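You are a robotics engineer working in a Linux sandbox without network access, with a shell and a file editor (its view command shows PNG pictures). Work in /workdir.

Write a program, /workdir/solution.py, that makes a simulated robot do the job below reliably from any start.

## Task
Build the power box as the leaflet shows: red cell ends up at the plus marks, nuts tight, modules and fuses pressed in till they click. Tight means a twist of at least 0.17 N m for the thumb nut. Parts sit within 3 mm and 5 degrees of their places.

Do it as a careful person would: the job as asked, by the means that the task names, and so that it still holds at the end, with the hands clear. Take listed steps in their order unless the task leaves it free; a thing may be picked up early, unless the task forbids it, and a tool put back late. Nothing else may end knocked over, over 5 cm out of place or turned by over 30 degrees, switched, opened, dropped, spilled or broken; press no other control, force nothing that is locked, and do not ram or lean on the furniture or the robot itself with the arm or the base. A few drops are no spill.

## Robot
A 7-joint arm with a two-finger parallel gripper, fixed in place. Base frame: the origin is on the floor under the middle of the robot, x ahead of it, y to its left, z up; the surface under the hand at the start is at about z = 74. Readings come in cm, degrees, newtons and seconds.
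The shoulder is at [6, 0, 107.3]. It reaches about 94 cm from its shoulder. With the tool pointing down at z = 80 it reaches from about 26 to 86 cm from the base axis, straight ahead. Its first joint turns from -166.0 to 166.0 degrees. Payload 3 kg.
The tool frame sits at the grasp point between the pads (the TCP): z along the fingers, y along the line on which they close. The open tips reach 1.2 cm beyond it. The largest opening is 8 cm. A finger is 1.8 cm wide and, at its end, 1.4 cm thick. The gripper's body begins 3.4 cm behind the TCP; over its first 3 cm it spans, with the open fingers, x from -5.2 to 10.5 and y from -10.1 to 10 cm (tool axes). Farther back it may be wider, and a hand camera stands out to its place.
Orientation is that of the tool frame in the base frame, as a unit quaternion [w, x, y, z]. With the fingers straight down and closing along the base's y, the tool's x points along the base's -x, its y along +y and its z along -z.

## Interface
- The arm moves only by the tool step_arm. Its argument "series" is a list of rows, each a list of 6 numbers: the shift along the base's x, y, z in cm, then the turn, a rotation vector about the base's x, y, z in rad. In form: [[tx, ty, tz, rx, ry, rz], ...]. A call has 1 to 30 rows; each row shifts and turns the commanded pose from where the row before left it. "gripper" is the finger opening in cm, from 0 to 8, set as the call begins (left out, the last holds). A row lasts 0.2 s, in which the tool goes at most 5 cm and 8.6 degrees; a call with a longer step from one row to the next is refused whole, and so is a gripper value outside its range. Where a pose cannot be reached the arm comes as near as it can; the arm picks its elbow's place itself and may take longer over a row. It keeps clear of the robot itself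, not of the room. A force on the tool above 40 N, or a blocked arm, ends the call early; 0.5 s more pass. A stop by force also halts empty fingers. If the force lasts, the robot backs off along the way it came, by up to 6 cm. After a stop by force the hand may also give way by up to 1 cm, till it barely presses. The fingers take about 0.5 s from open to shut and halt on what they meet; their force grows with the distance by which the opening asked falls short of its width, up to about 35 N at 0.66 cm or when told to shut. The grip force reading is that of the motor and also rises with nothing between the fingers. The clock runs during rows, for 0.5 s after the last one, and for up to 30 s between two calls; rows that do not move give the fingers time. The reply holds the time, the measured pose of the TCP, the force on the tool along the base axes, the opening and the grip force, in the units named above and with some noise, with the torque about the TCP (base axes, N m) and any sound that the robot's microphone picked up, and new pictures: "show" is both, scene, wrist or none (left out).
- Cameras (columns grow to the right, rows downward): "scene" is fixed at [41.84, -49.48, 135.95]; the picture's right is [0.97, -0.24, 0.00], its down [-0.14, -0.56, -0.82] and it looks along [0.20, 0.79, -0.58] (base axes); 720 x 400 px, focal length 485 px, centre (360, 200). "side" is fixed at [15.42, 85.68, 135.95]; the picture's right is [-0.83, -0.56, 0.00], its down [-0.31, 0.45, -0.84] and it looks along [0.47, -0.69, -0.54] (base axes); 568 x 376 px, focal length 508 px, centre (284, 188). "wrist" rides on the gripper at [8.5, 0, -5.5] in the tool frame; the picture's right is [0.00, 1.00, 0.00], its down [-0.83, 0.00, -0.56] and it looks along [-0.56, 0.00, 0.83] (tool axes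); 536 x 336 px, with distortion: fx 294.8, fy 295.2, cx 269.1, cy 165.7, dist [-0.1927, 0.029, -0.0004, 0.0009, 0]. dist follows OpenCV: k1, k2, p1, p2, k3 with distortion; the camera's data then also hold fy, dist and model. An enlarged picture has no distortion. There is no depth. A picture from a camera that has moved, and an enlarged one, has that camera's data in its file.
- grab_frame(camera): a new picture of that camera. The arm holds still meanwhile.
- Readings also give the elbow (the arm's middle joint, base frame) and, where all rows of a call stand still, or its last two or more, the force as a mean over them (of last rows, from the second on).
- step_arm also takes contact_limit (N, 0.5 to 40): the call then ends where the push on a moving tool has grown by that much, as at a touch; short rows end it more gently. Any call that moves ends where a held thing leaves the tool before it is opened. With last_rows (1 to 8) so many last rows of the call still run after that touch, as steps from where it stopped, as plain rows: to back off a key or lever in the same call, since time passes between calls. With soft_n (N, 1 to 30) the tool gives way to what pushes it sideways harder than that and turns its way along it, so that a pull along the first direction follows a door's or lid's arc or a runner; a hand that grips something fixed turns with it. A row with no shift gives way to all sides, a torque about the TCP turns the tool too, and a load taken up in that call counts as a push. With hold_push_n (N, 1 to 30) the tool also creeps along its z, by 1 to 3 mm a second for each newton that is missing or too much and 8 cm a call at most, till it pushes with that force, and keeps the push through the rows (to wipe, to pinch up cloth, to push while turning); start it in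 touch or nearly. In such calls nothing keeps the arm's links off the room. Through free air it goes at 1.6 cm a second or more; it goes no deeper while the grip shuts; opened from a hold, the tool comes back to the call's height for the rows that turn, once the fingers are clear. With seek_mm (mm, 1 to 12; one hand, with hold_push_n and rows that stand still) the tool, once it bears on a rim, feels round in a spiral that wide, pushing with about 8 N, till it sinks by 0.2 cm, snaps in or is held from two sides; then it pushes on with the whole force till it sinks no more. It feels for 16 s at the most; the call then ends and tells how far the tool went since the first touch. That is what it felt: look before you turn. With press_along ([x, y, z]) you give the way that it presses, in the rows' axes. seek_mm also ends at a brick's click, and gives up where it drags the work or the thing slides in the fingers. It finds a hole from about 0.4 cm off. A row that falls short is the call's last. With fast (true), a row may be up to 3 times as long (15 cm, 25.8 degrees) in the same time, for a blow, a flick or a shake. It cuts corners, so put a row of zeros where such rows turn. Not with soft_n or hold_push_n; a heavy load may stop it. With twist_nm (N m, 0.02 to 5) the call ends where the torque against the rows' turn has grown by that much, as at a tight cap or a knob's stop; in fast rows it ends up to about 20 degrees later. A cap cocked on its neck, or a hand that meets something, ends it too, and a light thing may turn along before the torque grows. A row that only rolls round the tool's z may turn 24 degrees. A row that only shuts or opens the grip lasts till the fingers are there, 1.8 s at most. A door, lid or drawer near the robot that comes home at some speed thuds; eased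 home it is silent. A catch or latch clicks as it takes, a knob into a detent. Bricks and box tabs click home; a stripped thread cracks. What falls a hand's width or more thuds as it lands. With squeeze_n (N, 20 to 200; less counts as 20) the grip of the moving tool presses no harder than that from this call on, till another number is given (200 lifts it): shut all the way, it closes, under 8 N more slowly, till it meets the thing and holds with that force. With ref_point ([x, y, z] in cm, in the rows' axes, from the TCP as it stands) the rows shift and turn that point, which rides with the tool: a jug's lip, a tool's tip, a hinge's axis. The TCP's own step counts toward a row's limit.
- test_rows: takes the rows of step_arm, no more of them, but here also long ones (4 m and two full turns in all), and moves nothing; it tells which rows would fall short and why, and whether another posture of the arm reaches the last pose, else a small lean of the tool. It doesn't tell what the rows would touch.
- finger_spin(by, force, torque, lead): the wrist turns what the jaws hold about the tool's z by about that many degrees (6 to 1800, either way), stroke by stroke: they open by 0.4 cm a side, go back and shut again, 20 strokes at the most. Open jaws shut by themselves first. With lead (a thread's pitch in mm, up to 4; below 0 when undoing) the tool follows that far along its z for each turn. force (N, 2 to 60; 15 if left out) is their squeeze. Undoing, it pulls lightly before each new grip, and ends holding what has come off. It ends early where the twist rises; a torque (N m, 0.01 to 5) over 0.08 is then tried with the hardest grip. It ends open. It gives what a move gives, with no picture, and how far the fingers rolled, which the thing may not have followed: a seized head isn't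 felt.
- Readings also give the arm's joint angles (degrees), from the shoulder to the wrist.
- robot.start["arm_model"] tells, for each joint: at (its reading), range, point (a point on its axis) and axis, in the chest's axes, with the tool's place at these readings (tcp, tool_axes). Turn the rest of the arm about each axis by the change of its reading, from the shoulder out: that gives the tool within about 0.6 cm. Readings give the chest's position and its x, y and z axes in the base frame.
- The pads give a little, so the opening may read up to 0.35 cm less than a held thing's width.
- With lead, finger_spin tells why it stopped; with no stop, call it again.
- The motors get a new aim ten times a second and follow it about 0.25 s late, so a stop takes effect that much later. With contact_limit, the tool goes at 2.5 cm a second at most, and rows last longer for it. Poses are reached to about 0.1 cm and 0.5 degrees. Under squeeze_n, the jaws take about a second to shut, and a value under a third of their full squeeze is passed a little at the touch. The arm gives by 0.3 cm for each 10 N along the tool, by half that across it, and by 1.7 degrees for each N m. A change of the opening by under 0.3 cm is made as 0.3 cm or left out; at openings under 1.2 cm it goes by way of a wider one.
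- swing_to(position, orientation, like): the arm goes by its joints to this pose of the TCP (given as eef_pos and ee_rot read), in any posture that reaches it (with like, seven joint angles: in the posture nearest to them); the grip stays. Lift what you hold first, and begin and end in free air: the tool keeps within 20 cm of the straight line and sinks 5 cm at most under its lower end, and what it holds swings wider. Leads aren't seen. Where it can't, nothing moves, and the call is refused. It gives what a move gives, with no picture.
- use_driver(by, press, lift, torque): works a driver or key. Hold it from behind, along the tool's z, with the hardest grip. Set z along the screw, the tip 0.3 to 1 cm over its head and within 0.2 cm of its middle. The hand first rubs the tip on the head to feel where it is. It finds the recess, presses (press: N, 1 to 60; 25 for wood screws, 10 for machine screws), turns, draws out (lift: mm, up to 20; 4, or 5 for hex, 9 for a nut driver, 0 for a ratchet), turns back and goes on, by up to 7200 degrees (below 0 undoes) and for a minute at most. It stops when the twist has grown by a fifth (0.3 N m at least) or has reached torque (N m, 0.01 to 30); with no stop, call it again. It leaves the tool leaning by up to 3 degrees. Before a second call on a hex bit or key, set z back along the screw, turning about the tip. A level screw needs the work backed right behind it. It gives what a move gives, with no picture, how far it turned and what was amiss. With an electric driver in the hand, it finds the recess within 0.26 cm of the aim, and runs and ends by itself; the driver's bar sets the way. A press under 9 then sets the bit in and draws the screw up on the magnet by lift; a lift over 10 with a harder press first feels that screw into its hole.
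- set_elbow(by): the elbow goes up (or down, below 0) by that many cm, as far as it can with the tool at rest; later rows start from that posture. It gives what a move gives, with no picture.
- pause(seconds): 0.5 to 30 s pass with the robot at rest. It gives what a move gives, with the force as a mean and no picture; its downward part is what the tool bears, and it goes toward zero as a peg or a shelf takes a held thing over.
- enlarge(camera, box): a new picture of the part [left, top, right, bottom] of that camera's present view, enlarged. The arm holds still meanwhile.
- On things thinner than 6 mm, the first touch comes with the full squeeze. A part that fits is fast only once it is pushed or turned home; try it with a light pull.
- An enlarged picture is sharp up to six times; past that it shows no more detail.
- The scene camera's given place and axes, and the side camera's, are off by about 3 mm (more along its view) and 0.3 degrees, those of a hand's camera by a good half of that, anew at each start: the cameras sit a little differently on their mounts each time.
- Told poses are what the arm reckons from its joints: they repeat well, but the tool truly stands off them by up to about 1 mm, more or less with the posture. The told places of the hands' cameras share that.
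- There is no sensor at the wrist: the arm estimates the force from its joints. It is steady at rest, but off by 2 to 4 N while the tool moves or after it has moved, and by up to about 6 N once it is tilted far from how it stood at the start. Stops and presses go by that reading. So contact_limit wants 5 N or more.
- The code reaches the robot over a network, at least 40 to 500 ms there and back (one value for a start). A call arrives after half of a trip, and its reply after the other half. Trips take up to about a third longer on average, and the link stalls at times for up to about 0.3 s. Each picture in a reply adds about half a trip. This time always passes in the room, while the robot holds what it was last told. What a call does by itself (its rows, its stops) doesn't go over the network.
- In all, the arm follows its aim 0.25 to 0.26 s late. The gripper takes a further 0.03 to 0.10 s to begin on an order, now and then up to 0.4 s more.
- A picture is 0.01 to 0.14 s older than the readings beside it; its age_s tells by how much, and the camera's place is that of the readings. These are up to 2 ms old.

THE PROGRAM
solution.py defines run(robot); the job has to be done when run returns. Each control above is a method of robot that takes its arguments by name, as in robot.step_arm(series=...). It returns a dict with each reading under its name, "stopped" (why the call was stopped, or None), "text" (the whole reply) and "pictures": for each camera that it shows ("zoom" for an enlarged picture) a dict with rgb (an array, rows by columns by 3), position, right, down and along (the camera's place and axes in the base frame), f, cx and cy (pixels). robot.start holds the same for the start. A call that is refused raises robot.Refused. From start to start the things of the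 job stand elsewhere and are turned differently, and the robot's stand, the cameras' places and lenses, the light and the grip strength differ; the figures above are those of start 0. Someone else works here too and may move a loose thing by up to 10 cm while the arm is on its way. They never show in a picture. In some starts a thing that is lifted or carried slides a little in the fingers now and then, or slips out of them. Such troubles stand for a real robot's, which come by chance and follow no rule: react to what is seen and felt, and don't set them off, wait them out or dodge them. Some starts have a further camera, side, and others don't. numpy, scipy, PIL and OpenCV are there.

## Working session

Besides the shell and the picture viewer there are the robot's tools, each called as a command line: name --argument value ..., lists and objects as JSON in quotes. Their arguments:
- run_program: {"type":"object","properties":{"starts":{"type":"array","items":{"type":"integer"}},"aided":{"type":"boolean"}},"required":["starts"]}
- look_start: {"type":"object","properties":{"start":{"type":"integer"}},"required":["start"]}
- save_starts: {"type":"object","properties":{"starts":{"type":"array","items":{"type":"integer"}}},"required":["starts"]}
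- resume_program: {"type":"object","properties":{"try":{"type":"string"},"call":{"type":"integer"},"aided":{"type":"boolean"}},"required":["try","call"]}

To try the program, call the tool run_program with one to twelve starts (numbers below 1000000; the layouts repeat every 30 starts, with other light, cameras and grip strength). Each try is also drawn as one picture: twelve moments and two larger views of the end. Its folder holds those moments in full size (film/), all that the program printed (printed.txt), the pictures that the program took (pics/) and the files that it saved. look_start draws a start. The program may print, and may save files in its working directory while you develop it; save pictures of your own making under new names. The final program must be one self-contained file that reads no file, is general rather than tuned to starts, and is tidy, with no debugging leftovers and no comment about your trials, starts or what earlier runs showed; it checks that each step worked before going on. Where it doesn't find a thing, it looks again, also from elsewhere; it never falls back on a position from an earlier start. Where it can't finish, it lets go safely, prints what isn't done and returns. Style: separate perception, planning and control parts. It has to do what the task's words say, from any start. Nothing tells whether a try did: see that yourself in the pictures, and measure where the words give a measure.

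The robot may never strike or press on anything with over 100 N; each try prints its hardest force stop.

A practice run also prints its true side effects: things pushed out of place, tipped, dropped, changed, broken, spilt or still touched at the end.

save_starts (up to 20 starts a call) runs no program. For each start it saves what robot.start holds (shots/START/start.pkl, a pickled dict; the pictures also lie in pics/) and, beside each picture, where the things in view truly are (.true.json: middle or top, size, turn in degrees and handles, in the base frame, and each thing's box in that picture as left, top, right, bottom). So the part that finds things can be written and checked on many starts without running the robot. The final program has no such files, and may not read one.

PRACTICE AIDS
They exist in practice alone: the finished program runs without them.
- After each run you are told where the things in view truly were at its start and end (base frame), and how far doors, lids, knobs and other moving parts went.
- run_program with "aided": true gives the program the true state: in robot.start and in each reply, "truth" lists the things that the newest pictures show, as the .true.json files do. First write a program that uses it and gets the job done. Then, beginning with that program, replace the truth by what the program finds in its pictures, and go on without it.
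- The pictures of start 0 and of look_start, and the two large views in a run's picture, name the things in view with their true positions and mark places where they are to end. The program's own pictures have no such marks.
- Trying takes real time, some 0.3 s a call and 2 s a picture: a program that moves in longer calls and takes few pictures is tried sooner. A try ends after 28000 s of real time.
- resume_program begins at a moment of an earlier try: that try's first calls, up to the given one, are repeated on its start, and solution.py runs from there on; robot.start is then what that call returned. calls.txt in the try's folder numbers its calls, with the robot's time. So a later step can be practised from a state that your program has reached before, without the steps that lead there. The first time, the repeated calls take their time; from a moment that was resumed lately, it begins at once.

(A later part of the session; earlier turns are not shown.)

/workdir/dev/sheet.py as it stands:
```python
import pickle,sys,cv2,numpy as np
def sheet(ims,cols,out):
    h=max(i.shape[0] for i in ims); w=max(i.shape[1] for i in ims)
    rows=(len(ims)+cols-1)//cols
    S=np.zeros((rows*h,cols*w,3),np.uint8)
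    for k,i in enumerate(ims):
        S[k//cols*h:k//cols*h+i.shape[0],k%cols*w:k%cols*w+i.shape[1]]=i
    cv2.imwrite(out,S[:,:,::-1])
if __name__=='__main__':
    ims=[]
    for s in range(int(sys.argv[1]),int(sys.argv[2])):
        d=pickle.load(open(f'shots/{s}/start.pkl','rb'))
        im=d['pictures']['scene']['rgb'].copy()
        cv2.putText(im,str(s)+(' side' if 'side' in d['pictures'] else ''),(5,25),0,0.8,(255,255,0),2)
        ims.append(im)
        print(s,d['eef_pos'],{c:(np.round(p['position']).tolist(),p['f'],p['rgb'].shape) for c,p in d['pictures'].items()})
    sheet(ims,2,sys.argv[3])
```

```bash
cd /workdir && ls runs/042_start104 | grep -E "0(37|43|44)" ; sed -n 184,212p runs/042_start104/log.txt; cat dev/t_upd.py; cat dev/sh.py
```

```text
hold0379.pkl
state0436.pkl
state0445.pkl
upd0370.pkl
upd0373.pkl
upd0431.pkl
upd0432.pkl
upd0435.pkl
upd0438.pkl
upd0440.pkl
upd0441.pkl
upd0444.pkl
upd0447.pkl
upd0449.pkl
v0379_hold.jpg
v0435_scene.jpg
v0438_scene.jpg
v0444_scene.jpg
v0447_scene.jpg
[370 967s] PLAN green fuse [70.0, -24.5, 74.6] stage [63.0, -33.0] yaw 17>47 pitch -0>-0 w 2.9 open 4.9 level 3 true-est [-0.01, 0.04, -0.22] tilt 90/90 dyaw 0
[373 975s]  hover corr [0.03, 0.06] [np.float64(0.98)] true-est [0.01, 0.06, -0.22] tilt 90/90 dyaw 0
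[376 981s]  gap 2.83 [-1.2, 0.4, -0.6]
[379 984s]  hold: nominal true-est [-0.08, 0.06, 0.2] tilt 90/90 dyaw 0
[379 984s]     tight [-0.05, 0.03, 0.11] [-0.2, 0.2, 0.2] sup 0.98 true-est [-0.04, 0.03, 0.09] tilt 90/90 dyaw 0
[381 988s]  release: tool-goal [-0.01, -0.02, -0.1, -0.38, 0.2, 0.31] [-1.5, 1.2, 0.5]
[388 995s] PLAN yellow fuse [53.9, -28.0, 74.6] stage [54.0, -30.0] yaw -89>-105 pitch 30>-60 w 2.9 open 4.9 level 5 true-est [0.05, 0.11, -0.22] tilt 90/90 dyaw 0
[391 1005s]  hover corr [0.29, 0.02] [np.float64(0.99)] true-est [-0.08, -0.15, -0.22] tilt 90/90 dyaw 0
[394 1010s]  gap 2.78 [-1.3, 0.3, 0.7]
[396 1014s]  hold: nominal true-est [-0.1, -0.04, 0.28] tilt 0/0 dyaw -0
[396 1014s]     tight [0.02, 0.01, 0.06] [-0.1, 0.4, 0.2] sup 0.75 true-est [-0.12, -0.05, 0.23] tilt 0/0 dyaw 0
[396 1014s]     slid [-0.24, -0.02, 0.24] [-0.2, -0.6, 0.0] sup 0.86 true-est [0.14, -0.02, 0.04] tilt 0/1 dyaw 0
[398 1018s]  release: tool-goal [0.03, -0.0, -0.25, -0.55, -0.21, 0.02] [-0.5, 0.0, 2.0]
[405 1030s] PLAN yellow fuse [54.0, -30.0, 75.9] HOME yaw 75>-268 pitch 12>12 w 2.9 open 4.9 level 10 true-est [0.02, 0.04, -0.17] tilt 0/0 dyaw -0
[408 1039s]  hover corr [0.11, 0.11] [np.float64(1.0)] true-est [-0.04, 0.14, -0.17] tilt 0/0 dyaw -0
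[411 1044s]  gap 2.83 [0.0, 0.0, 1.6]
[414 1050s]  hold: nominal true-est [-0.12, 0.06, 0.25] tilt 0/0 dyaw 0
[414 1050s]     tight [0.02, 0.02, 0.04] [0.1, 0.0, -0.1] sup 0.87 true-est [-0.15, 0.04, 0.21] tilt 0/0 dyaw 0
[414 1050s]    case [0.03, -0.19, -0.32] sup 0.98 true-est [-0.06, 0.09, -0.14] tilt 0/0 dyaw -0
[415 1052s]  ease_in True calls 1 [0.03, -0.03, 0.04] [-1.9, 0.6, 4.2]
[426 1072s]    ! heard: snap
[428 1074s]  press -0.02 clicks 1
[428 1074s] in place: the yellow fuse
[432 1077s] PLAN green fuse [64.0, -32.1, 74.6] stage [62.0, -32.0] yaw -133>-105 pitch 30>-60 w 2.9 open 4.9 level 5 true-est [0.02, 0.07, -0.22] tilt 90/90 dyaw 0
[435 1088s]  scene + [] - [('green fuse', [64.0, -32.0, 75.0])]
[435 1088s]        green fuse [63.0, -33.2, 74.6] 0 sup 0.6
[435 1088s] setback: the green fuse is not where it was
[438 1094s]  scene + [('green fuse', [64.0, -32.0, 75.0])] - []
[441 1096s] PLAN green fuse [64.0, -32.1, 74.6] stage [62.0, -32.0] yaw -133>-105 pitch 30>-60 w 2.9 open 4.9 level 5 true-est [0.05, 0.11, -0.22] tilt 90/90 dyaw 0
exec(open('/workdir/dev/lib.py').read())
# t_upd.py run call...: replays scene updates
def load(run,call):
    d=pickle.load(open(f'/workdir/runs/{run}/upd{int(call):04d}.pkl','rb')); st=d['before']; sc=scene_from(st)
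    pic,gap,truth=d['pic']; view=View(pic,gap,st['gain'],st['mount'])
    if d['held'] is not None: sc.held=sc.parts[d['held']]
    return sc,view,(sc.parts[d['doubted']] if d['doubted'] is not None else None),truth
if __name__=='__main__':
  ims=[]
  for a in sys.argv[1:]:
    run,call=a.split(':'); sc,view,doubted,truth=load(run,call); before={p:p.pose for p in sc.parts}
    sc.update(view,doubted); print(a,'doubted',doubted and doubted.kind.name)
    im=show(view)
    for p in sc.parts: overlay(im,view,p.kind.solids,p.pose,others=sc.bodies(view,p))
    cv2.putText(im,a,(3,14),0,0.5,(255,255,0),1); ims.append(im)
    ev=Evidence(view,sc.table); m=ev.members; k=np.where(m.max(-1)>0.5,m.argmax(-1)+1,0)
    ims.append(cv2.resize(PAL[k],im.shape[1::-1],interpolation=cv2.INTER_NEAREST))
  h=max(i.shape[0] for i in ims); w=max(i.shape[1] for i in ims); cols=4; S=np.zeros((-(-len(ims)//cols)*h,cols*w,3),np.uint8)
  for k,i in enumerate(ims): S[k//cols*h:k//cols*h+i.shape[0],k%cols*w:k%cols*w+i.shape[1]]=i
  Image.fromarray(cv2.resize(S,None,fx=.7,fy=.7,interpolation=cv2.INTER_AREA)).save('/workdir/view/a.png')
import sys,cv2,numpy as np
# usage: sh.py out cols scale files...
out,cols,sc=sys.argv[1],int(sys.argv[2]),float(sys.argv[3])
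ims=[]
for f in sys.argv[4:]:
    i=cv2.imread(f); i=cv2.resize(i,None,fx=sc,fy=sc,interpolation=cv2.INTER_CUBIC if sc>1 else cv2.INTER_AREA)
    cv2.putText(i,f.split('/')[-1][:-4],(3,14),0,0.5,(0,255,255),1); ims.append(i)
h=max(i.shape[0] for i in ims); w=max(i.shape[1] for i in ims)
rows=(len(ims)+cols-1)//cols
S=np.zeros((rows*h,cols*w,3),np.uint8)
for k,i in enumerate(ims): S[k//cols*h:k//cols*h+i.shape[0],k%cols*w:k%cols*w+i.shape[1]]=i
cv2.imwrite(out,S)
```

```bash
cd /workdir && cat src/65_steps.py src/60_transfers.py
```

```text
# ======================================================================================
# Planning: the build, and the way of each part to its seat
# ======================================================================================

class Seat:
    """Where a part belongs, in the case's frame.

    The hand brings it from 'rise' above to 'proud' above that place; there it drops in, or is pressed or screwed.
    """

    def __init__(self, name, kind, place, proud, rise):
        self.name, self.kind, self.place, self.proud, self.rise = name, kind, place, proud, rise
        self.rest = kind.rests[0 if place[2, 2] > 0 else 1]

    def targets(self, case):
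        return [case @ shift(z=self.proud) @ self.place @ turn(Z, yaw) for yaw in range(0, 360, self.kind.period or 15)]


def build_steps(plus_wells):
    """The leaflet's steps in their order; within a step the order is free."""
    cell_top = WELL_FLOOR + CELL_LENGTH
    plate_bottom = cell_top + LINK_HEIGHT
    cells = [Seat("a cell with its red end up", CELL, shift(*well, WELL_FLOOR), 0.7, 3.2) if well in plus_wells else
             Seat("a cell with its red end down", CELL, shift(*well, cell_top) @ UPSIDE_DOWN, 0.7, 3.2)
             for well in WELLS]
    return [cells,
            [Seat("a copper link", LINK, shift(x, 0, cell_top), 0.0, 4.0) for x in POST_X],
            [Seat("the clamp plate", PLATE, shift(np.mean(POST_X), 0, plate_bottom), 0.0, 2.7)],
            [Seat("a thumb nut", NUT, shift(x, 0, plate_bottom + PLATE_HEIGHT), 0.6, 1.2) for x in POST_X],
            [Seat("the " + kind.name, kind, shift(*MODULE_HOLES[kind.name], DECK - MODULE_STEM), 1.15, 2.8)
             for kind in (USB, LAMP)],
            [Seat("the " + kind.name, kind, shift(*FUSE_SLOTS[kind.name], 2.5), 0.6, 2.3) for kind in FUSES]]


def quarter_turns(where, rest):
    """How many quarter turns of its own z lie between a part's pose and a way of resting."""
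    return round(abs(np.degrees(np.arccos(np.clip(where[2, 2], -1, 1)) - np.arccos(np.clip(rest[2, 2], -1, 1)))) / 90)


def leaning(kind, rest, lean):
    """The poses that lean away from a rest by an angle, and from which the part falls back into it."""
    def tipped(axis, angle):
        return kind.resting(turn(axis, angle) @ rest)

    def height(axis, angle):
        return apply(tipped(axis, angle), kind.middle)[2]

    if not lean:
        return [rest]
    axes = [rest[:3, :3] @ axis for axis in (X, -X, Y, -Y)]
    return [tipped(a, lean) for a in axes if abs(a[2]) < 0.1 and height(a, 1.3 * lean) > height(a, 1.2 * lean)]


class Strategy:
    """Chooses the next transfer: to the seat, or first to a free spot to turn the part or make room."""

    STAGING_RISE = 1.5

    def __init__(self, planner, scene):
        self.planner, self.scene = planner, scene

    def spots(self, room, near, kind, keep_off=0.0):
        """Free places on the table between the things, near a point but some way off it; the best first."""
        grid = np.mgrid[40:76:2.0, -60:70:2.0].reshape(2, -1).T
        away, off, free = np.linalg.norm(grid, axis=1), np.linalg.norm(grid - near[:2], axis=1), room.open_ground(grid)
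        cost = 0.08 * off + 0.05 * np.abs(away - 60.0) - np.minimum(free - kind.radius, 5.0)
        in_reach = self.scene.on_table(grid) & (away > 45.0) & (away < 74.0)
        fitting = in_reach & (free > kind.radius + 1.0) & (off >= keep_off)
        chosen = []
        for spot in grid[fitting][np.argsort(cost[fitting])]:
            if len(chosen) < 6 and all(np.linalg.norm(spot - other) > 7.0 for other in chosen):
                chosen.append(spot)
        return chosen

    def at_spot(self, spot, rest, yaws=range(0, 360, 15)):
        return [shift(*spot, self.scene.table) @ turn(Z, yaw) @ rest for yaw in yaws]

    def to_seat(self, seat, where, room):
        for tilts in (UPRIGHT_ONLY, SLIGHT_TILTS) if quarter_turns(where, seat.rest) == 0 else ():
            options = grasps(seat.kind, where, room, tilts)
            found = self.planner.transfer(seat.kind, options, seat.targets(self.scene.case.pose), room, seat.rise, 26.0)
            if found:
                return found
        return None

    def to_turn(self, seat, where, room, spots, leans):
        """A transfer that sets the part down a quarter turn nearer to how it has to sit, or leaning towards that."""
        kind, left = seat.kind, quarter_turns(where, seat.rest)
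        options = grasps(kind, where, room, ALL_TILTS)
        rests = [rest @ turn(Z, roll) for rest in kind.rests if quarter_turns(rest, seat.rest) == left - 1
                 for roll in (range(0, 360, 180 if kind.period else 15) if abs(rest[2, 2]) < 0.5 else (0,))]
        for lean in leans if options else ():
            poses = [where for rest in rests for where in leaning(kind, rest, lean)]
            for spot in spots if poses else ():
                targets = [target for rest in poses for target in self.at_spot(spot, rest)]
                found = self.planner.transfer(kind, options, targets, room, self.STAGING_RISE)
                if found:
                    return found
        return None

    def to_open_ground(self, kind, where, room, spots, useful=lambda target, spot: True):
        """A transfer that sets the part down elsewhere as it lies, at a pose that is of use."""
        options = grasps(kind, where, room, ALL_TILTS)
        for spot in spots if options else ():
            yaws = list(range(0, 360, 30))
            while yaws:
                targets = self.at_spot(spot, kind.resting(where), yaws)
                found = self.planner.transfer(kind, options, targets, room, self.STAGING_RISE)
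                if found is None:
                    break
                if useful(found.target, spot):
                    return found
                yaws.pop(int(np.argmin([apart(found.target, target)[1] for target in targets])))
        return None

    def to_free_spot(self, grasp, rest):
        """A transfer that sets the held part down."""
        part, room = self.scene.held, Room(self.scene)
        for spot in self.spots(room, part.middle, part.kind):
            found = self.planner.transfer(part.kind, [grasp], self.at_spot(spot, rest), room, self.STAGING_RISE, 75.0)
            if found:
                return found
        raise Trouble(f"there is no room to set the {part.kind.name} down")

    def by_hand(self, seat, where, room):
        """A part's next transfer, and whether that ends at the seat."""
        found = self.to_seat(seat, where, room)
        if found:
            return found, True
        spots = self.spots(room, where[:3, 3], seat.kind)
        for leans in ((0,), (12, 24, 36)):
            def useful(target, spot):
                return self.to_seat(seat, target, room) or self.to_turn(seat, target, room, [spot], leans)

            found = (self.to_turn(seat, where, room, spots, leans)
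                     or self.to_open_ground(seat.kind, where, room, spots[:3], useful))
            if found:
                break
        return found, False

    def drag_clear(self, part, seat):
        """A slide over the table that brings a low part to where it can be picked up, or at least into the open."""
        room = Room(self.scene, part)
        top = np.r_[part.middle[:2], apply(part.pose, part.kind.corners)[:, 2].max()]
        if top[2] > self.scene.table + 3.3:
            return None
        body = part.middle + (apply(part.pose, part.kind.points) - part.middle) * (0.9, 0.9, 1.0)
        lengthwise = [part.pose[:3, 2], -part.pose[:3, 2]]
        ways = lengthwise if part.kind is CELL else [turn(Z, angle)[:3, 0] for angle in range(0, 360, 15)]

        def cost(step):
            end = (top + step)[None, :2]
            return 0.25 * np.linalg.norm(step) + 0.1 * np.linalg.norm(end) - min(room.open_ground(end)[0], 11.0)

        steps = []
        for way in ways:
            for length in np.arange(1.0, 12.5):
                blocked = room.margin(body + length * way + 0.6 * Z) < min(0.25 * (length - 1), 0.5) + 0.01
                if blocked or not self.scene.on_table((top + length * way)[None, :2])[0]:
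                    break
                if length % 3 == 0:
                    steps.append(length * way)
        drags = []
        for step in sorted(steps, key=cost)[:12]:
            drag = self.planner.touch(top, room, step)
            if drag and self.by_hand(seat, shift(*step) @ part.pose, room)[0]:
                return part, drag
            drags += [drag] if drag and cost(step) < cost(0 * step) else []
        return (part, drags[0]) if drags else None

    def out_of_the_way(self, part, point, distance):
        """A transfer that sets a part down at a distance from a point."""
        room = Room(self.scene, part)
        found = self.to_open_ground(part.kind, part.pose, room, self.spots(room, point, part.kind, distance))
        return found and (part, found)

    def move_neighbour(self, part, seat):
        """A transfer of the loose part that keeps the hand from another."""
        others = [p for p in self.scene.parts if p is not part and p.seat is None and p.kind in PORTABLE_KINDS]
        for other in sorted(others, key=lambda p: np.linalg.norm(p.middle - part.middle))[:3]:
            if self.by_hand(seat, part.pose, Room(self.scene, part, other))[0]:
                found = self.out_of_the_way(other, part.middle, 14.0)
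                if found:
                    return found
        return None

    def in_the_way(self, step):
        """The things that the case would run into if it slid by a step."""
        scene, found = self.scene, []
        for part in scene.parts:
            points = apply(part.pose, part.kind.points)
            points = np.vstack([points - share * step for share in (0.5, 1.0)])
            flat = apply(inverse(scene.case.pose), points[points[:, 2] < scene.table + DECK]) * (1, 1, 0)
            if part.seat is None and part is not scene.case and (CASE.body[0].distance(flat) < 1.0).any():
                found.append(part)
        return found

    def move_case(self, part, seat):
        """A pull that slides the case away from a part close behind it, or first a transfer that clears its way."""
        scene, start = self.scene, self.scene.case.pose
        away = heading(scene.case.middle - part.middle)
        steps = [length * turn(Z, away + angle)[:3, 0] for length in (4.5, 9.0) for angle in (0, 25, -25, 50, -50)]
        for step in sorted(steps, key=lambda step: len(self.in_the_way(step)) + np.linalg.norm(step) + 0.1 * step[0]):
            others = self.in_the_way(step)
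            if any(p.kind not in PORTABLE_KINDS for p in others) or any(p.kind is PLATE for p in scene.built()):
                continue
            scene.place_case(shift(*step) @ start)
            helps = self.by_hand(seat, part.pose, Room(scene, part, *others))[0]
            scene.place_case(start)
            if helps and others:
                found = self.out_of_the_way(others[0], scene.case.middle + step, CASE.radius + others[0].kind.radius)
            elif helps:
                found = self.planner.touch(apply(start, POST_GRIP), Room(scene, scene.case, *scene.built()), step)
                found = found and (scene.case, found)
            if helps and found:
                return found
        return None

    def next_move(self, part, seat):
        """The thing to move now, its transfer or drag, and whether that ends at the seat."""
        found, home = self.by_hand(seat, part.pose, Room(self.scene, part))
        if found:
            return part, found, home
        found = self.move_neighbour(part, seat) or self.drag_clear(part, seat) or self.move_case(part, seat)
        if not found:
            raise Trouble(f"the hand cannot get at the {part.kind.name}")
        return *found, False
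# ======================================================================================
# Planning: grasps and transfers
# ======================================================================================

AROUND = [turn(Z, a)[:3, 0] for a in range(0, 180, 15)]

# For each kind: the axes on which the fingers may close, its width there, and the heights on
# its own z at which the middle of the pads may lie.
GRIPS = {
    CELL: [(AROUND, 3.2, (0.7, 1.2, 3.5, 5.8, 6.3)), ([Z], 7.0, (3.5,))],
    LINK: [([X], 1.8, (0.9,)), ([Y], 2.8, (1.25, 1.6)), ([Y], 6.6, (0.12,)), ([Z], 1.3, (0.65,))],
    PLATE: [([Y], 3.6, (0.5,)), ([Z], 1.0, (0.5,))],
    NUT: [(AROUND, 2.45, (1.15,))],
    USB: [(AROUND, 3.6, (3.5,))],
    LAMP: [(AROUND, 3.6, (3.5,))],
    **{fuse: [([X], 0.9, (3.0,)), ([Y], 2.9, (3.05,)), ([Z], 3.4, (1.7,))] for fuse in FUSES},
}
UPRIGHT_ONLY, SLIGHT_TILTS = (0,), (0, -6, 6, -12, 12, -18, 18, -24, 24)
ALL_TILTS = SLIGHT_TILTS + (30, -36, 36, -42, 42, -48, 48)
POST_GRIP = (POST_X[1], 0.0, 10.1)   # where the finger tips are when they hold the case by a post
SAFE_HEIGHT = 20.0               # of the TCP over the table, for swings
FINGER_ROOM = 0.15               # between the lowest corner of a finger and the table


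class Grasp:
    """A pose of the tool round a part, with the part's width and the opening to come in with."""

    def __init__(self, tool, hold, width, opening, cost=0.0, joints=None):
        self.tool, self.hold, self.width, self.opening = tool, hold, width, opening
        self.cost, self.joints = cost, joints


class Transfer:
    """A grasp, the pose that the part is to get, and the posture and path for the way there."""

    def __init__(self, grasp, target, joints, path):
        self.grasp, self.target, self.joints, self.path = grasp, target, joints, path


class Drag:
    """The pose and posture in which the fingers take hold of a thing on the table, and the step to slide it by."""

    def __init__(self, tool, joints, step):
        self.tool, self.joints, self.step = tool, joints, step


def pitch_of(tool):
    return np.degrees(np.arctan2(-tool[2, 0], -tool[2, 2]))


def yaw_of(tool):
    return heading(tool[:3, 1]) - 90.0


def tightness(clearance):
    return 1.0 / clearance


def lowest(poses, points):
    """The height of the lowest of the points, at one pose or at each of several."""
    return (poses[..., 2, :3] @ points.T).min(-1) + poses[..., 2, 3]


def table_lift(tools, table):
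    """How much higher the tool has to be for the fingers to clear the table."""
    return np.maximum(0.0, table + FINGER_ROOM - lowest(tools, FINGER_CORNERS))


def fits_round(kind, hold, width):
    """Whether the palm stays off a part, and the fingers touch it nowhere but with their pads."""
    fingers = apply(hold, finger_points(width + 0.3)[::3])
    return (apply(inverse(hold), kind.corners)[:, 2].min() > -2.9
            and all(solid.distance(fingers).min() > 0.08 for solid in kind.body))


def grasps(kind, where, room, tilts):
    """The grasps of a part at a pose that keep clear of the table and of other things."""
    found, ground = [], lowest(where, kind.corners)
    ground += 0.15 * (ground > room.table + 1.0)
    for axes, width, heights in GRIPS[kind]:
        level = [axis for axis in (where[:3, :3] @ a for a in axes) if abs(axis[2]) < 0.135]
        for axis, side, pitch, height in itertools.product(level, (-90, 90), tilts, heights):
            tool = pose(apply(where, height * Z), aimed(heading(axis) + side, pitch)[:3, :3]) @ shift(z=-PAD_MIDDLE)
            lift = table_lift(tool, ground)
            tool = raised(tool, lift)
            hold = inverse(where) @ tool
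            if lift > 0.85 or lowest(tool, HAND_CORNERS) < room.table + 0.4 or not fits_round(kind, hold, width):
                continue
            options = [(tightness(min(room.clearance(tool, width + slack), slack / 2) + 1e-6), -slack)
                       for slack in (2.0, 1.2, 0.8) if width + slack <= 8.0]
            cost, slack = min(options)
            if cost < 5.0:
                lever = np.linalg.norm((apply(where, kind.middle) - tool[:3, 3])[:2])
                found.append(Grasp(tool, hold, width, width - slack, cost + 0.3 * lever))
    return found


class Planner:
    """Finds transfers that the arm can make without touching anything on the way.

    With 'variety' above zero it strays from the cheapest grasp, so that a failed one is not tried over and over.
    """

    def __init__(self, kinematics):
        self.kinematics, self.variety, self.chance = kinematics, 0.0, np.random.default_rng(0)

    def roll(self, tool):
        """The last joint's angle, roughly, and the tool's yaw unwrapped to go with it."""
        bearing = heading(tool[:3, 3] - 21.0 * tool[:3, 2])
        middle = (self.kinematics.low[6] + self.kinematics.high[6]) / 2
        off = wrapped(bearing - yaw_of(tool) - middle)
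        return off, bearing - middle - off

    def strain(self, tool):
        """A cost for poses near the end of the wrist's roll, and for leaning ones."""
        return max(0.0, abs(self.roll(tool)[0]) - 110.0) / 15.0 + (pitch_of(tool) / 35.0) ** 2

    def level_path(self, start, end, level):
        """Up from one pose to a level, across with the wrist turning, and down to another."""
        a, b = [np.r_[t[:2, 3], self.roll(t)[1], pitch_of(t)] for t in (start, end)]
        count = int(max(1, np.ceil(np.linalg.norm(b[:2] - a[:2]) / 3.0), np.ceil(np.linalg.norm(b[2:] - a[2:]) / 7.0)))
        across = [shift(x, y, level) @ aimed(yaw, pitch) for x, y, yaw, pitch in np.linspace(a, b, count + 1)]
        return between(start, across[0], 2.0, 7.0), across[1:], between(across[-1], end, 3.0, 7.0)

    def carry(self, kind, hold, width, start, end, room):
        """The lowest path on which the hand and the part in it clear all things."""
        load = apply(inverse(hold), kind.points[::3])
        for level in max(start[2, 3] + 2.0, end[2, 3]) + np.arange(0.0, 16.0, 1.0):
            up, across, down = self.level_path(start, end, level)
            way = [p for a, b in zip([up[-1]] + across, across) for p in between(a, b, 1.6, 7.5)]
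            if all(room.clearance(p, width) >= 0.5 and room.margin(apply(p, load)) >= 0.5
                   and apply(p, load)[:, 2].min() > room.table + 0.8 for p in way):
                return up + across + down
        return None

    def passes(self, path, joints, room):
        """The posture at the end of a path along which the arm stays clear of its limits and of things; or None."""
        track = self.kinematics.follow(path, joints)
        clear = (track is not None and min(map(self.kinematics.margin, track)) > 6.0
                 and all(room.takes_wrist(self.kinematics.wrist_balls(q)) for q in track[::3] + track[-1:]))
        return track[-1] if clear else None

    def overhead(self, goal, joints, room):
        """The pose at a safe height over a goal with its posture, given a posture near the goal; or None."""
        above = raised(goal, max(0.0, room.table + SAFE_HEIGHT - goal[2, 3]))
        track = self.kinematics.follow(between(self.kinematics.chain(joints)[0], above, 3.0, 7.0), joints)
        return track and (above, track[-1])

    def hover(self, tool, gap, room):
        """The pose from which the camera checks a part just before the hand takes it."""
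        backed_off = raised(tool @ shift(z=-3.0), 3.0)
        return backed_off if room.clearance(backed_off, gap) >= 0.5 else raised(tool, 6.0)

    def entered(self, tool, gap, room):
        """A posture for a pose that the hand can come down to from a safe height; or None."""
        joints = self.kinematics.posture(tool)
        return joints if joints is not None and self.overhead(self.hover(tool, gap, room), joints, room) else None

    def transfer(self, kind, options, targets, room, rise, most_tilt=65.0):
        """The cheapest feasible transfer by one of the grasps to one of the poses of the part.

        The path ends with the part 'rise' above its target.
        """
        targets, known, ranked = np.array(targets), {}, []
        for grasp in options:
            places, whim = targets @ grasp.hold, self.variety * self.chance.random()
            fitting = (np.abs(places[:, 2, 1]) < 0.06) & (-places[:, 2, 2] > np.cos(np.radians(most_tilt)))
            drops = table_lift(places[fitting], room.table)
            clear = (drops < 1.0) & (lowest(places[fitting], HAND_CORNERS) + drops > room.table + 0.4)
            for target, place, drop in zip(targets[fitting][clear], places[fitting][clear], drops[clear]):
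                place = raised(place, drop)
                key = tuple(np.r_[place[:3, 3] * 10, place[:3, :3].ravel() * 30, grasp.width * 10].round())
                if key not in known:
                    known[key] = room.clearance(place, grasp.width + 0.6)
                if known[key] > 0.0:
                    spin = abs(self.roll(place)[0] - self.roll(grasp.tool)[0])
                    cost = grasp.cost + 0.5 * tightness(known[key]) + self.strain(grasp.tool) + self.strain(place)
                    cost += spin / 150.0 + 10.0 * drop
                    ranked.append((cost + whim, len(ranked), grasp, target, place))
        postures, tried = {grasp: grasp.joints for grasp in options if grasp.joints is not None}, 0
        for _, _, grasp, target, place in sorted(ranked):
            if grasp not in postures:
                postures[grasp] = self.entered(grasp.tool, grasp.opening, room)
            key = place.round(1).tobytes()
            if postures[grasp] is not None and key not in postures:
                postures[key] = self.kinematics.posture(place)
            if postures[grasp] is None or postures[key] is None:
                continue
            path = self.carry(kind, grasp.hold, grasp.width, grasp.tool, raised(place, rise), room)
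            joints = self.passes(path + between(path[-1], place, 3.0, 7.0), postures[grasp], room) if path else None
            if joints is not None and self.overhead(raised(place, 1.0), joints, room):
                return Transfer(grasp, target, postures[grasp], path)
            tried += 1
            if tried == 25:
                break
        return None

    def swings_clear(self, start, end, gap, room):
        """Whether the hand stays well away from things while the joints turn evenly."""
        for joints in np.linspace(start, end, int(np.abs(end - start).max() / 6.0) + 2)[1:-1]:
            tool = raised(self.kinematics.chain(joints)[0], -1.5)
            if room.clearance(tool, gap) < 1.5 or not room.takes_wrist(self.kinematics.wrist_balls(joints)):
                return False
        return True

    def easy_posture(self, tool, gap, room, least):
        """A posture for a pose in which the hand keeps a clearance and the arm has room to move."""
        if room.clearance(tool, gap) < least:
            return None
        joints = self.kinematics.posture(tool)
        if joints is None or self.kinematics.margin(joints) < 10.0:
            return None
        return joints if room.takes_wrist(self.kinematics.wrist_balls(joints)) else None

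    def viewpoints(self, target, distance, room, turns, pitches):
        """Tool poses and postures from which the camera sees a point over the fingers; one for each turn."""
        for yaw in turns:
            for pitch in pitches:
                tool = aimed(0.5 * heading(target) + yaw, pitch)
                camera = tool @ MOUNT
                sight = unit(camera[:3, :3] @ (0.0, -0.14, 1.0))
                reach = max(distance, (room.table + SAFE_HEIGHT + camera[2, 3] - target[2]) / -sight[2])
                tool[:3, 3] = target - reach * sight - camera[:3, 3]
                joints = self.easy_posture(tool, 8.0, room, 1.75)
                if joints is not None:
                    yield tool, joints
                    break

    def touch(self, top, room, step=np.zeros(3)):
        """A way to set the shut finger tips on a point and slide them by a step; upright where that is in reach."""
        yaws = sorted(range(-120, 121, 15), key=abs)
        for tilts, least in itertools.product((SLIGHT_TILTS[:1], SLIGHT_TILTS[1:]), (1.0, 0.5, 0.25)):
            for pitch, yaw in itertools.product(tilts, yaws):
                tool = pose(top, aimed(heading(top) + 45.0 + yaw, pitch)[:3, :3]) @ shift(z=-TIP)
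                way = between(tool, shift(*step) @ tool, 1.0, 7.0)
                if all(room.clearance(p, 0.0) >= least for p in way):
                    joints = self.easy_posture(tool, 0.0, room, least)
                    if (joints is not None and self.passes(way, joints, room) is not None
                            and self.entered(tool, 0.0, room) is not None):
                        return Drag(tool, joints, step)
        return None
```

```bash
cd /workdir && python3 dev/t_upd.py 042_start104:435 042_start104:438 042_start104:441 042_start104:471; grep -n "def blade\|def fuse\|FUSES =" -A12 src/20_models.py | head -60
```

```text
042_start104:435 doubted None
042_start104:438 doubted None
042_start104:441 doubted green fuse
042_start104:471 doubted None
139:def fuse_solids(colour):
140-    blades = [block(span(0.1), (side * 0.36, side * 1.16), (0.0, 1.2), "steel") for side in (-1, 1)]
141-    return blades + [block(span(0.9), span(2.9), (1.2, FUSE_HEIGHT), colour, 0.06)]
142-
143-
144-def holder_solids():
145-    slots = [patch((x, 0), (1.08, 3.09), HOLDER_TOP, "black hole") for x in HOLDER_SLOTS]
146-    return [block(span(11.6), span(5.0), (0.0, HOLDER_TOP), "black", 0.04)] + slots
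147-
148-
149-def leaflet_solids():
150-    """A board that leans back from its lower edge, which runs along x; it faces -y."""
151-    drawings = [("dull yellow", [(7.7, 1.2), (19.8, 1.2), (19.8, 7.9), (7.7, 7.9)]),
--
175:FUSES = [Kind(colour + " fuse", fuse_solids(colour), 180, (UPSIDE_DOWN, ON_X_FACE, ON_Y_FACE))
176-         for colour in ("yellow", "green", "orange")]
177-LARGE_KINDS = [CASE, LEAFLET]
178-PORTABLE_KINDS = [PLATE, CELL, USB, LINK, LAMP, NUT] + FUSES
179-KINDS = LARGE_KINDS + [HOLDER] + PORTABLE_KINDS
180-
181-# The wrist camera's nominal pose in the tool frame.
182-MOUNT = pose((8.5, 0.0, -5.5), np.c_[Y, -unit((12.5, 0, 8.5)), unit((-8.5, 0, 12.5))])
183-TIP = 1.17                       # how far the finger tips reach beyond the TCP
184-PAD_MIDDLE = 0.3
185-
186-
187-def pad_solids(gap):
```

View /workdir/view/a.png

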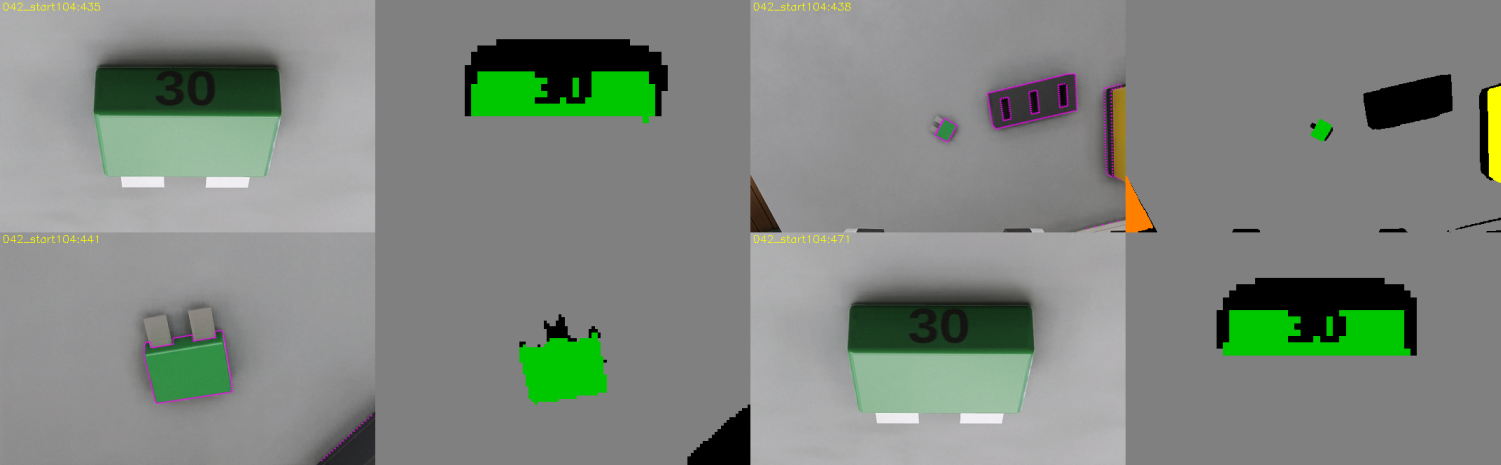

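```bash
cd /workdir && cat src/30_vision.py src/35_calibration.py src/47_checks.py; ls runs/042_start104/pics | head -30; grep -h calibrated runs/03[6-9]_*/log.txt runs/04*/log.txt | sed 's/.*sup \([0-9.]*\).*/\1/' | sort | tr '\n' ' '
```

```text
# ======================================================================================
# Perception: pictures, and fitting models to their edges
# ======================================================================================

def features(rgb):
    """Colour shares, which shading leaves alone, and the logarithm of the brightness."""
    total = rgb.sum(-1, keepdims=True) + 24.0
    return np.concatenate([3.0 * (rgb + 8.0) / total, np.log(total)], -1).astype(np.float32)


def colour_steps():
    """For each pair of colours, the weights that read their difference in features as 1."""
    table = np.full((len(COLOURS), len(COLOURS), 4), np.nan, np.float32)
    for (i, (a, _)), (j, (b, _)) in itertools.product(enumerate(COLOURS.values()), repeat=2):
        if a and b:
            change = features(np.array(a, float)) - features(np.array(b, float))
            if np.linalg.norm(change) > 0.2:
                weights = change * (1, 1, 1, 0.15 if np.linalg.norm(change[:3]) > 0.45 else 1)
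                table[i, j] = weights / (weights @ change)
    return table


COLOUR_STEPS = colour_steps()


class View:
    """A picture without distortion, with the pose of its camera (x right, y down, z ahead)."""

    def __init__(self, picture, gap, gain=(1.0, 1.0, 1.0), mounting=np.eye(4)):
        axes = np.c_[picture["right"], picture["down"], picture["along"]]
        self.told = pose(picture["position"], Rotation.from_matrix(axes).as_matrix())
        self.camera = self.told @ mounting
        self.fingers = (pad_solids(gap), self.told @ inverse(MOUNT))
        self.f, self.centre = picture["f"], np.array([picture["cx"], picture["cy"]]) - 0.5
        self.rgb = np.asarray(picture["rgb"], np.float32) * np.float32(gain)
        self.size = np.array(self.rgb.shape[1::-1])
        self.features = features(cv2.GaussianBlur(self.rgb, (0, 0), 0.8))

    @property
    def origin(self):
        return self.camera[:3, 3]

    def project(self, points):
        local = (np.asarray(points, float) - self.origin) @ self.camera[:3, :3]
        return self.f * local[..., :2] / np.maximum(local[..., 2:], 0.5) + self.centre

    def rays(self, pixels):
        flat = (np.asarray(pixels, float) - self.centre) / self.f
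        return np.concatenate([flat, np.ones_like(flat[..., :1])], -1) @ self.camera[:3, :3].T

    def on_level(self, pixels, z):
        rays = self.rays(pixels)
        return self.origin + rays * ((z - self.origin[2]) / np.minimum(rays[..., 2:], -1e-3))

    def scale(self, point):
        """Pixels to the cm at a point."""
        return self.f / max((point - self.origin) @ self.camera[:3, 2], 1.0)

    def shows(self, pixels, border=0.0):
        return ((pixels >= border) & (pixels <= self.size - 1 - border)).all(-1)


def sample(image, pixels):
    return cv2.remap(image, pixels[..., 0].astype(np.float32), pixels[..., 1].astype(np.float32),
                     cv2.INTER_LINEAR, borderMode=cv2.BORDER_REPLICATE)


def trace(view, pixels, bodies):
    """The solid that each pixel shows among (solids, pose) pairs, or None for the table."""
    rays = view.rays(pixels)
    depth, hit = np.full(len(pixels), np.inf), np.full(len(pixels), -1)
    every = []
    for solids, where in bodies:
        origin, local = apply(inverse(where), view.origin), rays @ where[:3, :3]
        for solid in solids:
            outline = view.project(apply(where, solid.vertices))
            near = np.flatnonzero(((pixels >= outline.min(0)) & (pixels <= outline.max(0))).all(1))
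            if len(near):
                entry = solid.entry(origin, local[near])
                nearer = entry < depth[near]
                depth[near[nearer]], hit[near[nearer]] = entry[nearer], len(every)
            every.append(solid)
    return hit, every


def expected_edges(view, solids, where, others, spacing=5.0):
    """Points on a model's visible colour edges, their outward normals and the change of colour."""
    owner, ends, share, normals = [], [], [], []
    for index, solid in enumerate(solids):
        flat = view.project(apply(where, solid.vertices))
        ring = cv2.convexHull(flat.astype(np.float32), returnPoints=False).ravel()
        following = np.roll(ring, -1)
        sides = flat[following] - flat[ring]
        lengths = np.linalg.norm(sides, axis=1) + 1e-9
        total = np.cumsum(lengths)
        along = np.arange(spacing / 2, total[-1], max(spacing, total[-1] / 200))
        side = np.searchsorted(total, along)
        owner.append(np.full(len(side), index))
        ends.append(np.c_[ring[side], following[side]])
        share.append(1 - (total[side] - along) / lengths[side])
        normals.append(sides[side][:, ::-1] * (1, -1) / lengths[side, None])
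    points = np.vstack([s.vertices[e[:, 0]] * (1 - t[:, None]) + s.vertices[e[:, 1]] * t[:, None]
                        for s, e, t in zip(solids, ends, share)])
    owner, normals = np.concatenate(owner), np.vstack(normals)
    pixels = view.project(apply(where, points))
    probes = np.vstack([pixels + normals * step for step in (-0.7, -2.5, 0.7, 3.0)])
    hit, every = trace(view, probes, [(solids, where)] + list(others))
    colours = np.array([COLOUR_NAMES.index(s.colour) for s in every] + [COLOUR_NAMES.index("table")])
    inner, deep, outer, wide = colours[hit].reshape(4, -1)
    keep = ((hit[:len(owner)] == owner) & (inner == deep) & (outer == wide) & view.shows(pixels, 4)
            & np.isfinite(COLOUR_STEPS[inner, outer, 0]))
    source = np.c_[owner, np.vstack(ends), np.concatenate(share)]
    return points[keep], normals[keep], COLOUR_STEPS[inner, outer][keep], source[keep]


def locate_edges(view, pixels, normals, changes, reach):
    """Where the expected change of colour lies along each normal, and whether it was found."""
    steps = np.arange(-np.ceil(reach) - 4, np.ceil(reach) + 5)
    lines = pixels[:, None] + normals[:, None] * steps[None, :, None]
    aside = normals[:, None, ::-1] * (1.2, -1.2)
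    profile = sum(sample(view.features, lines + k * aside) for k in (-1, 0, 1)) / 3
    level = np.einsum("nkc,nc->nk", profile, changes)
    rise = (level[:, :-4] - level[:, 4:])[:, 2:-2] * view.shows(lines[:, 4:-4], 2)
    peak = (rise >= np.roll(rise, 1, 1)) & (rise >= np.roll(rise, -1, 1))
    weight = np.minimum(rise, 0.9) * peak * np.exp(-0.5 * (steps[4:-4] / (0.9 * reach)) ** 2)
    best, rows = weight.argmax(1), np.arange(len(pixels))
    fine = np.arange(-2.75, 3.0, 0.5)
    lines = pixels[:, None] + normals[:, None] * (steps[4:-4][best, None] + fine)[..., None]
    colour = sum(sample(view.rgb, lines + k * aside) for k in (-1, 0, 1)) / 3
    inner, outer = colour[:, :2].mean(1), colour[:, -2:].mean(1)
    contrast = inner - outer
    share = np.einsum("nkc,nc->nk", colour - outer[:, None], contrast) / ((contrast ** 2).sum(1, keepdims=True) + 1e-6)
    offset = steps[4:-4][best] - 3.0 + 0.5 * np.clip(share, -0.1, 1.1).sum(1)
    return offset, (rise[rows, best] > 0.22) & (weight[rows, best] > 0)


class Edges:
    """A model's edge points together with the places where a picture shows them."""

    def __init__(self, view, solids, where, others, reach):
        points, normals, changes, source = expected_edges(view, solids, where, others)
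        self.view, self.expected = view, len(points)
        found, offset = np.zeros(0, bool), np.zeros(0)
        pixels = view.project(apply(where, points))
        if self.expected:
            offset, found = locate_edges(view, pixels, normals, changes, reach)
        self.points, self.normals, self.source = points[found], normals[found], source[found]
        self.seen = (pixels + normals * offset[:, None])[found]

    def misfit(self, where):
        return ((self.view.project(apply(where, self.points)) - self.seen) * self.normals).sum(1)

    def support(self, where, within):
        return np.sum(np.abs(self.misfit(where)) < within) / max(self.expected, 12)


def robust_solve(misfit, start, spread, tolerance, rounds, worth=60.0):
    """Least squares that discounts outliers.

    'spread' is each unknown's prior spread about zero; the misfits count as 'worth' independent ones at most.
    """
    x = np.array(start, float)
    for _ in range(rounds):
        r = misfit(x)
        slopes = np.stack([(misfit(x + 1e-4 * e) - r) / 1e-4 for e in np.eye(len(x))], 1)
        weights = min(1.0, worth / max(len(r), 1)) / (1 + (r / tolerance) ** 2) ** 2 / max(tolerance, 0.7) ** 2
        normal = slopes.T @ (slopes * weights[:, None]) + np.diag(1 / spread ** 2)
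        x -= np.linalg.solve(normal, slopes.T @ (weights * r) + x / spread ** 2)
    return x


def fit(view, solids, guess, freedom, others=(), reach=0.4, axes=np.eye(3), within=0.045):
    """Moves a model onto its edges. 'freedom' holds the prior spreads along and about 'axes'.

    Returns the pose and the share of the expected edges that the picture shows within a distance.
    """
    spread = np.r_[freedom[:3], np.radians(freedom[3:])]

    def moved(x):
        return nudged(guess, np.r_[axes @ x[:3], axes @ x[3:]])

    x, scale = np.zeros(6), view.scale(guess[:3, 3])
    for pixels in np.geomspace(max(reach * scale, 3.0), 3.0, 4):
        edges = Edges(view, solids, moved(x), others, pixels)
        x = robust_solve(lambda v: edges.misfit(moved(v)), x, spread, max(0.45 * pixels, 1.0), 4)
    return moved(x), edges.support(moved(x), max(1.3, within * scale))

def calibrate(pad_views, case_views, case):
    """How the camera truly sits on the hand, and the case's pose, from all the views together.

    'pad_views' are (view, finger gap) pairs; 'case_views' are (view, other bodies) pairs.
    """
    x = np.zeros(12)
    spread = np.r_[[0.2] * 3, np.radians([0.5] * 3), 1.0, 1.0, 0.5, 1e-4, 1e-4, 0.05]

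    def place(v):
        for view, _ in pad_views + case_views:
            view.camera = view.told @ nudged(np.eye(4), v[:6])
        return [view.told @ inverse(MOUNT) for view, _ in pad_views] + [nudged(case, v[6:])] * len(case_views)

    models = [(view, pad_solids(gap), ()) for view, gap in pad_views]
    models += [(view, CASE.solids, others) for view, others in case_views]
    for reach in (14.0, 8.0, 5.0, 3.0, 3.0):
        edges = [Edges(view, solids, where, others, reach) for (view, solids, others), where in zip(models, place(x))]
        x = robust_solve(lambda v: np.concatenate([e.misfit(where) for e, where in zip(edges, place(v))]),
                         x, spread, max(0.45 * reach, 1.0), 4, 600.0)
    support = min(e.support(where, 2.0) for e, where in zip(edges, place(x)))
    return nudged(np.eye(4), x[:6]), nudged(case, x[6:]), support




# ======================================================================================
# Perception: close looks at the work
# ======================================================================================

def plus_wells(views, case):
    """For each post, the well beside it whose mark is the red plus."""
    grid = np.mgrid[-0.4:0.4:5j, -0.4:0.4:5j].reshape(2, -1).T

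    def redness(view, x, y):
        pixels = view.project(apply(case, np.c_[grid + (x, y), np.full(len(grid), DECK)]))
        red, green, _ = sample(view.rgb, pixels[None])[0].T
        return np.mean((red - green) / (red + green + 1.0))

    sides = [np.median([redness(view, x, 5.1) - redness(view, x, -5.1) for view in views]) for x in POST_X]
    return [(x, y) for x, y in WELLS if y * sides[POST_X.index(x)] > 0]


def held_pose(view, kind, expected, tool, others):
    """The pose of a part between the fingers, where it may have slid down and turned; and its edges' support.

    Bare metal mirrors what is near it, so its edges are left out.
    """
    solids = [Solid(s.vertices, "unknown") if s.colour in ("steel", "brass") else s for s in kind.solids]
    axes, spin = tool[:3, :3], 4.0 if kind is USB else 0.5
    best = fit(view, solids, expected, (0.1, 0.03, 0.06, 0.3, 0.5, spin), others, 0.2, axes)
    if best[1] < 0.85:
        guesses = [nudged(tool, np.r_[0, 0, -drop, axes @ (0, np.radians(angle), 0)]) @ inverse(tool) @ expected
                   for drop, angle in ((0.3, 0), (0.55, 0), (0.8, 0), (0.45, 6), (0.45, -6))]
        fits = [fit(view, solids, guess, (0.15, 0.03, 0.15, 0.3, 3.0, spin), others, 0.3, axes) for guess in guesses]
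        slid = [(where, support) for where, support in fits if support > max(0.75, best[1] + 0.1)
                and apply(where, kind.middle)[2] < apply(expected, kind.middle)[2] - 0.25]
        best = max(slid, key=lambda result: result[1], default=best)
    return best


def seated_pose(view, kind, place, heights, others):
    """The pose of a part that is in its place but may stand proud or be turned; and its edges' support."""
    freedom = (0.05, 0.05, 0.5, 0.5, 0.5, 5.0 if kind.period else 1e-3)
    fits = [fit(view, kind.solids, raised(place, height), freedom, others, 0.3) for height in heights]
    return max(fits, key=lambda result: result[1] - 0.05 * (result[0] - place)[2, 3])
000_scene.json
000_scene.png
000_side.json
000_side.png
000_wrist.json
000_wrist.png
002_zoom.json
002_zoom.png
006_zoom.json
006_zoom.png
007_zoom.json
007_zoom.png
009_zoom.json
009_zoom.png
010_zoom.json
010_zoom.png
013_zoom.json
013_zoom.png
015_zoom.json
015_zoom.png
019_zoom.json
019_zoom.png
020_zoom.json
020_zoom.png
022_zoom.json
022_zoom.png
023_zoom.json
023_zoom.png
026_zoom.json
026_zoom.png
0.69 0.78 0.81 0.82 0.85 0.85 0.85 0.85 0.86 0.86 0.87 0.87 0.87 0.87 0.87 0.88 0.88 0.89 0.89 0.89 0.9 0.91 0.91 0.91 
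```

```bash
cd /workdir && P=runs/042_start104/pics; ls $P | grep png | head -16 | tr '\n' ' '; python3 dev/sh.py view/a.png 4 0.6 $P/002_zoom.png $P/006_zoom.png $P/007_zoom.png $P/009_zoom.png $P/010_zoom.png $P/013_zoom.png $P/015_zoom.png $P/019_zoom.png $P/020_zoom.png $P/022_zoom.png;  head -30 runs/042_start104/calls.txt | cut -c1-170
```

```text
000_scene.png 000_side.png 000_wrist.png 002_zoom.png 006_zoom.png 007_zoom.png 009_zoom.png 010_zoom.png 013_zoom.png 015_zoom.png 019_zoom.png 020_zoom.png 022_zoom.png 023_zoom.png 026_zoom.png 028_zoom.png 1 2.5 s swing_to
2 2.6 s enlarge
3 4.9 s step_arm
4 6.2 s swing_to
5 6.4 s enlarge
6 6.5 s enlarge
7 9.5 s swing_to
8 9.6 s enlarge
9 9.8 s enlarge
10 14.8 s swing_to
11 14.9 s enlarge
12 16.9 s swing_to
13 17.0 s enlarge
14 18.4 s step_arm
15 21.4 s swing_to
16 21.6 s enlarge
17 21.7 s enlarge
18 25.7 s swing_to
19 25.8 s enlarge
20 26.0 s enlarge
21 29.4 s swing_to
22 29.5 s enlarge
23 31.2 s swing_to
24 31.3 s enlarge
25 35.0 s swing_to
26 35.1 s enlarge
27 38.0 s swing_to
28 38.1 s enlarge
29 41.5 s swing_to
30 41.6 s enlarge
```

View /workdir/view/a.png

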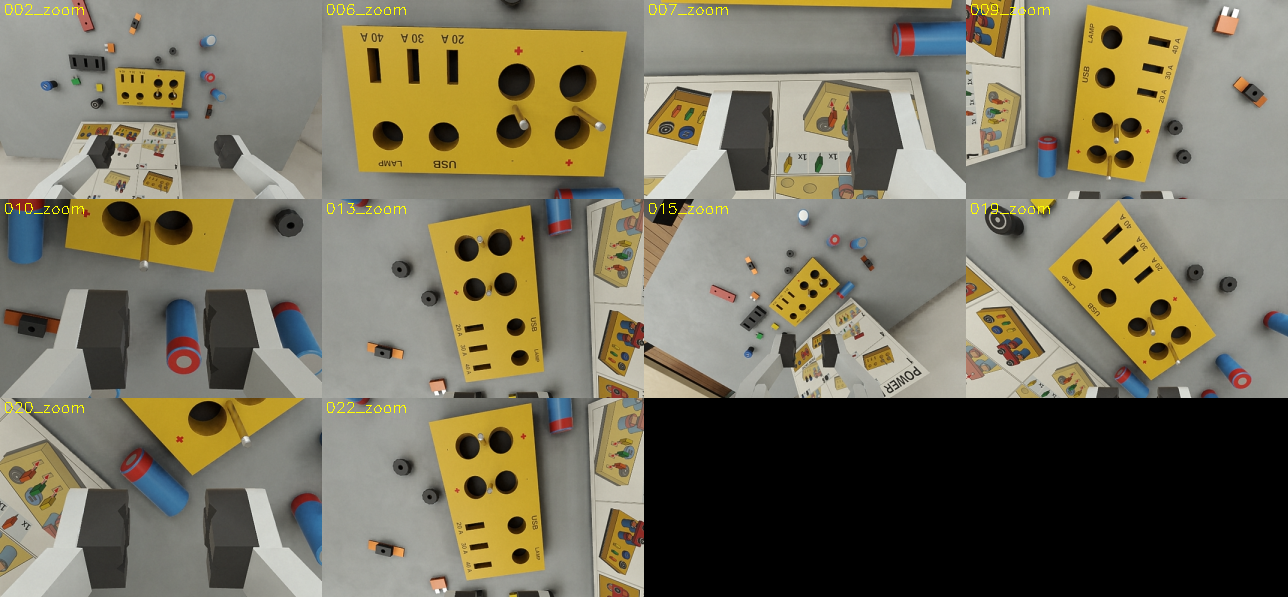

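```bash
cd /workdir && cat dev/lib.py | head -60; cat runs/042_start104/pics/006_zoom.json; ls runs/042_start104 | grep -E "upd00[012]"; ls runs/042_start104/pics | grep png | head -20 | tr '\n' ' '
```

```text
import glob,sys,pickle,time
sys.path.insert(0,'/workdir/dev')
for f in sorted(glob.glob('/workdir/src/*.py')): exec(compile(open(f).read(),f,'exec'))
from sheet import sheet
PAL=np.array([(128,128,128),(0,0,0),(255,0,0),(255,128,0),(255,255,0),(0,200,0),(0,80,255),(255,255,255)],np.uint8)
def overlay(im,view,solids,where,col=(255,0,255),others=()):
    p,_,_,_=expected_edges(view,solids,where,others,3.0)
    for q in view.project(apply(where,p)): cv2.circle(im,tuple((q*16).round().astype(int)),8,col,-1,cv2.LINE_AA,4)
    return im
def show(view,k=1.3): return np.clip(view.rgb*k,0,255).astype(np.uint8).copy()
import json
from PIL import Image
KBY={k.name:k for k in KINDS}
def zoom_at(run,call):
    """the picture returned by a call of a full (not resumed) run"""
    calls=[l.split() for l in open(f'/workdir/runs/{run}/calls.txt')]
    en=[int(c[0]) for c in calls if 'enlarge' in c]
    f=sorted(glob.glob(f'/workdir/runs/{run}/pics/*_zoom.json'),key=lambda p:int(p.split('/')[-1].split('_')[0]))[en.index(call)]
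    p=json.load(open(f)); p['rgb']=np.array(Image.open(f[:-5]+'.png').convert('RGB')); return p
def scene_from(st):
    sc=Scene(st['table']); sc.footprints=list(st['foot']); sc.log=[]
    for n,w,seat,sh in st['parts']:
        p=sc.case if n=='case' else Part(KBY[n],w); p.pose,p.seat,p.sharpness=w,seat,sh; sc.parts.append(p)
    return sc
{"position": [64.95, 4.96, 107.82], "right": [-0.0378, 0.9993, -0.0027], "down": [0.9434, 0.0366, 0.3297], "along": [0.3296, 0.0099, -0.9441], "f": 517.6, "cx": 267.7, "cy": 253.5, "age_s": 0.11}upd0002.pkl
upd0013.pkl
upd0024.pkl
upd0026.pkl
upd0028.pkl
000_scene.png 000_side.png 000_wrist.png 002_zoom.png 006_zoom.png 007_zoom.png 009_zoom.png 010_zoom.png 013_zoom.png 015_zoom.png 019_zoom.png 020_zoom.png 022_zoom.png 023_zoom.png 026_zoom.png 028_zoom.png 031_zoom.png 033_zoom.png 036_zoom.png 038_zoom.png 
```

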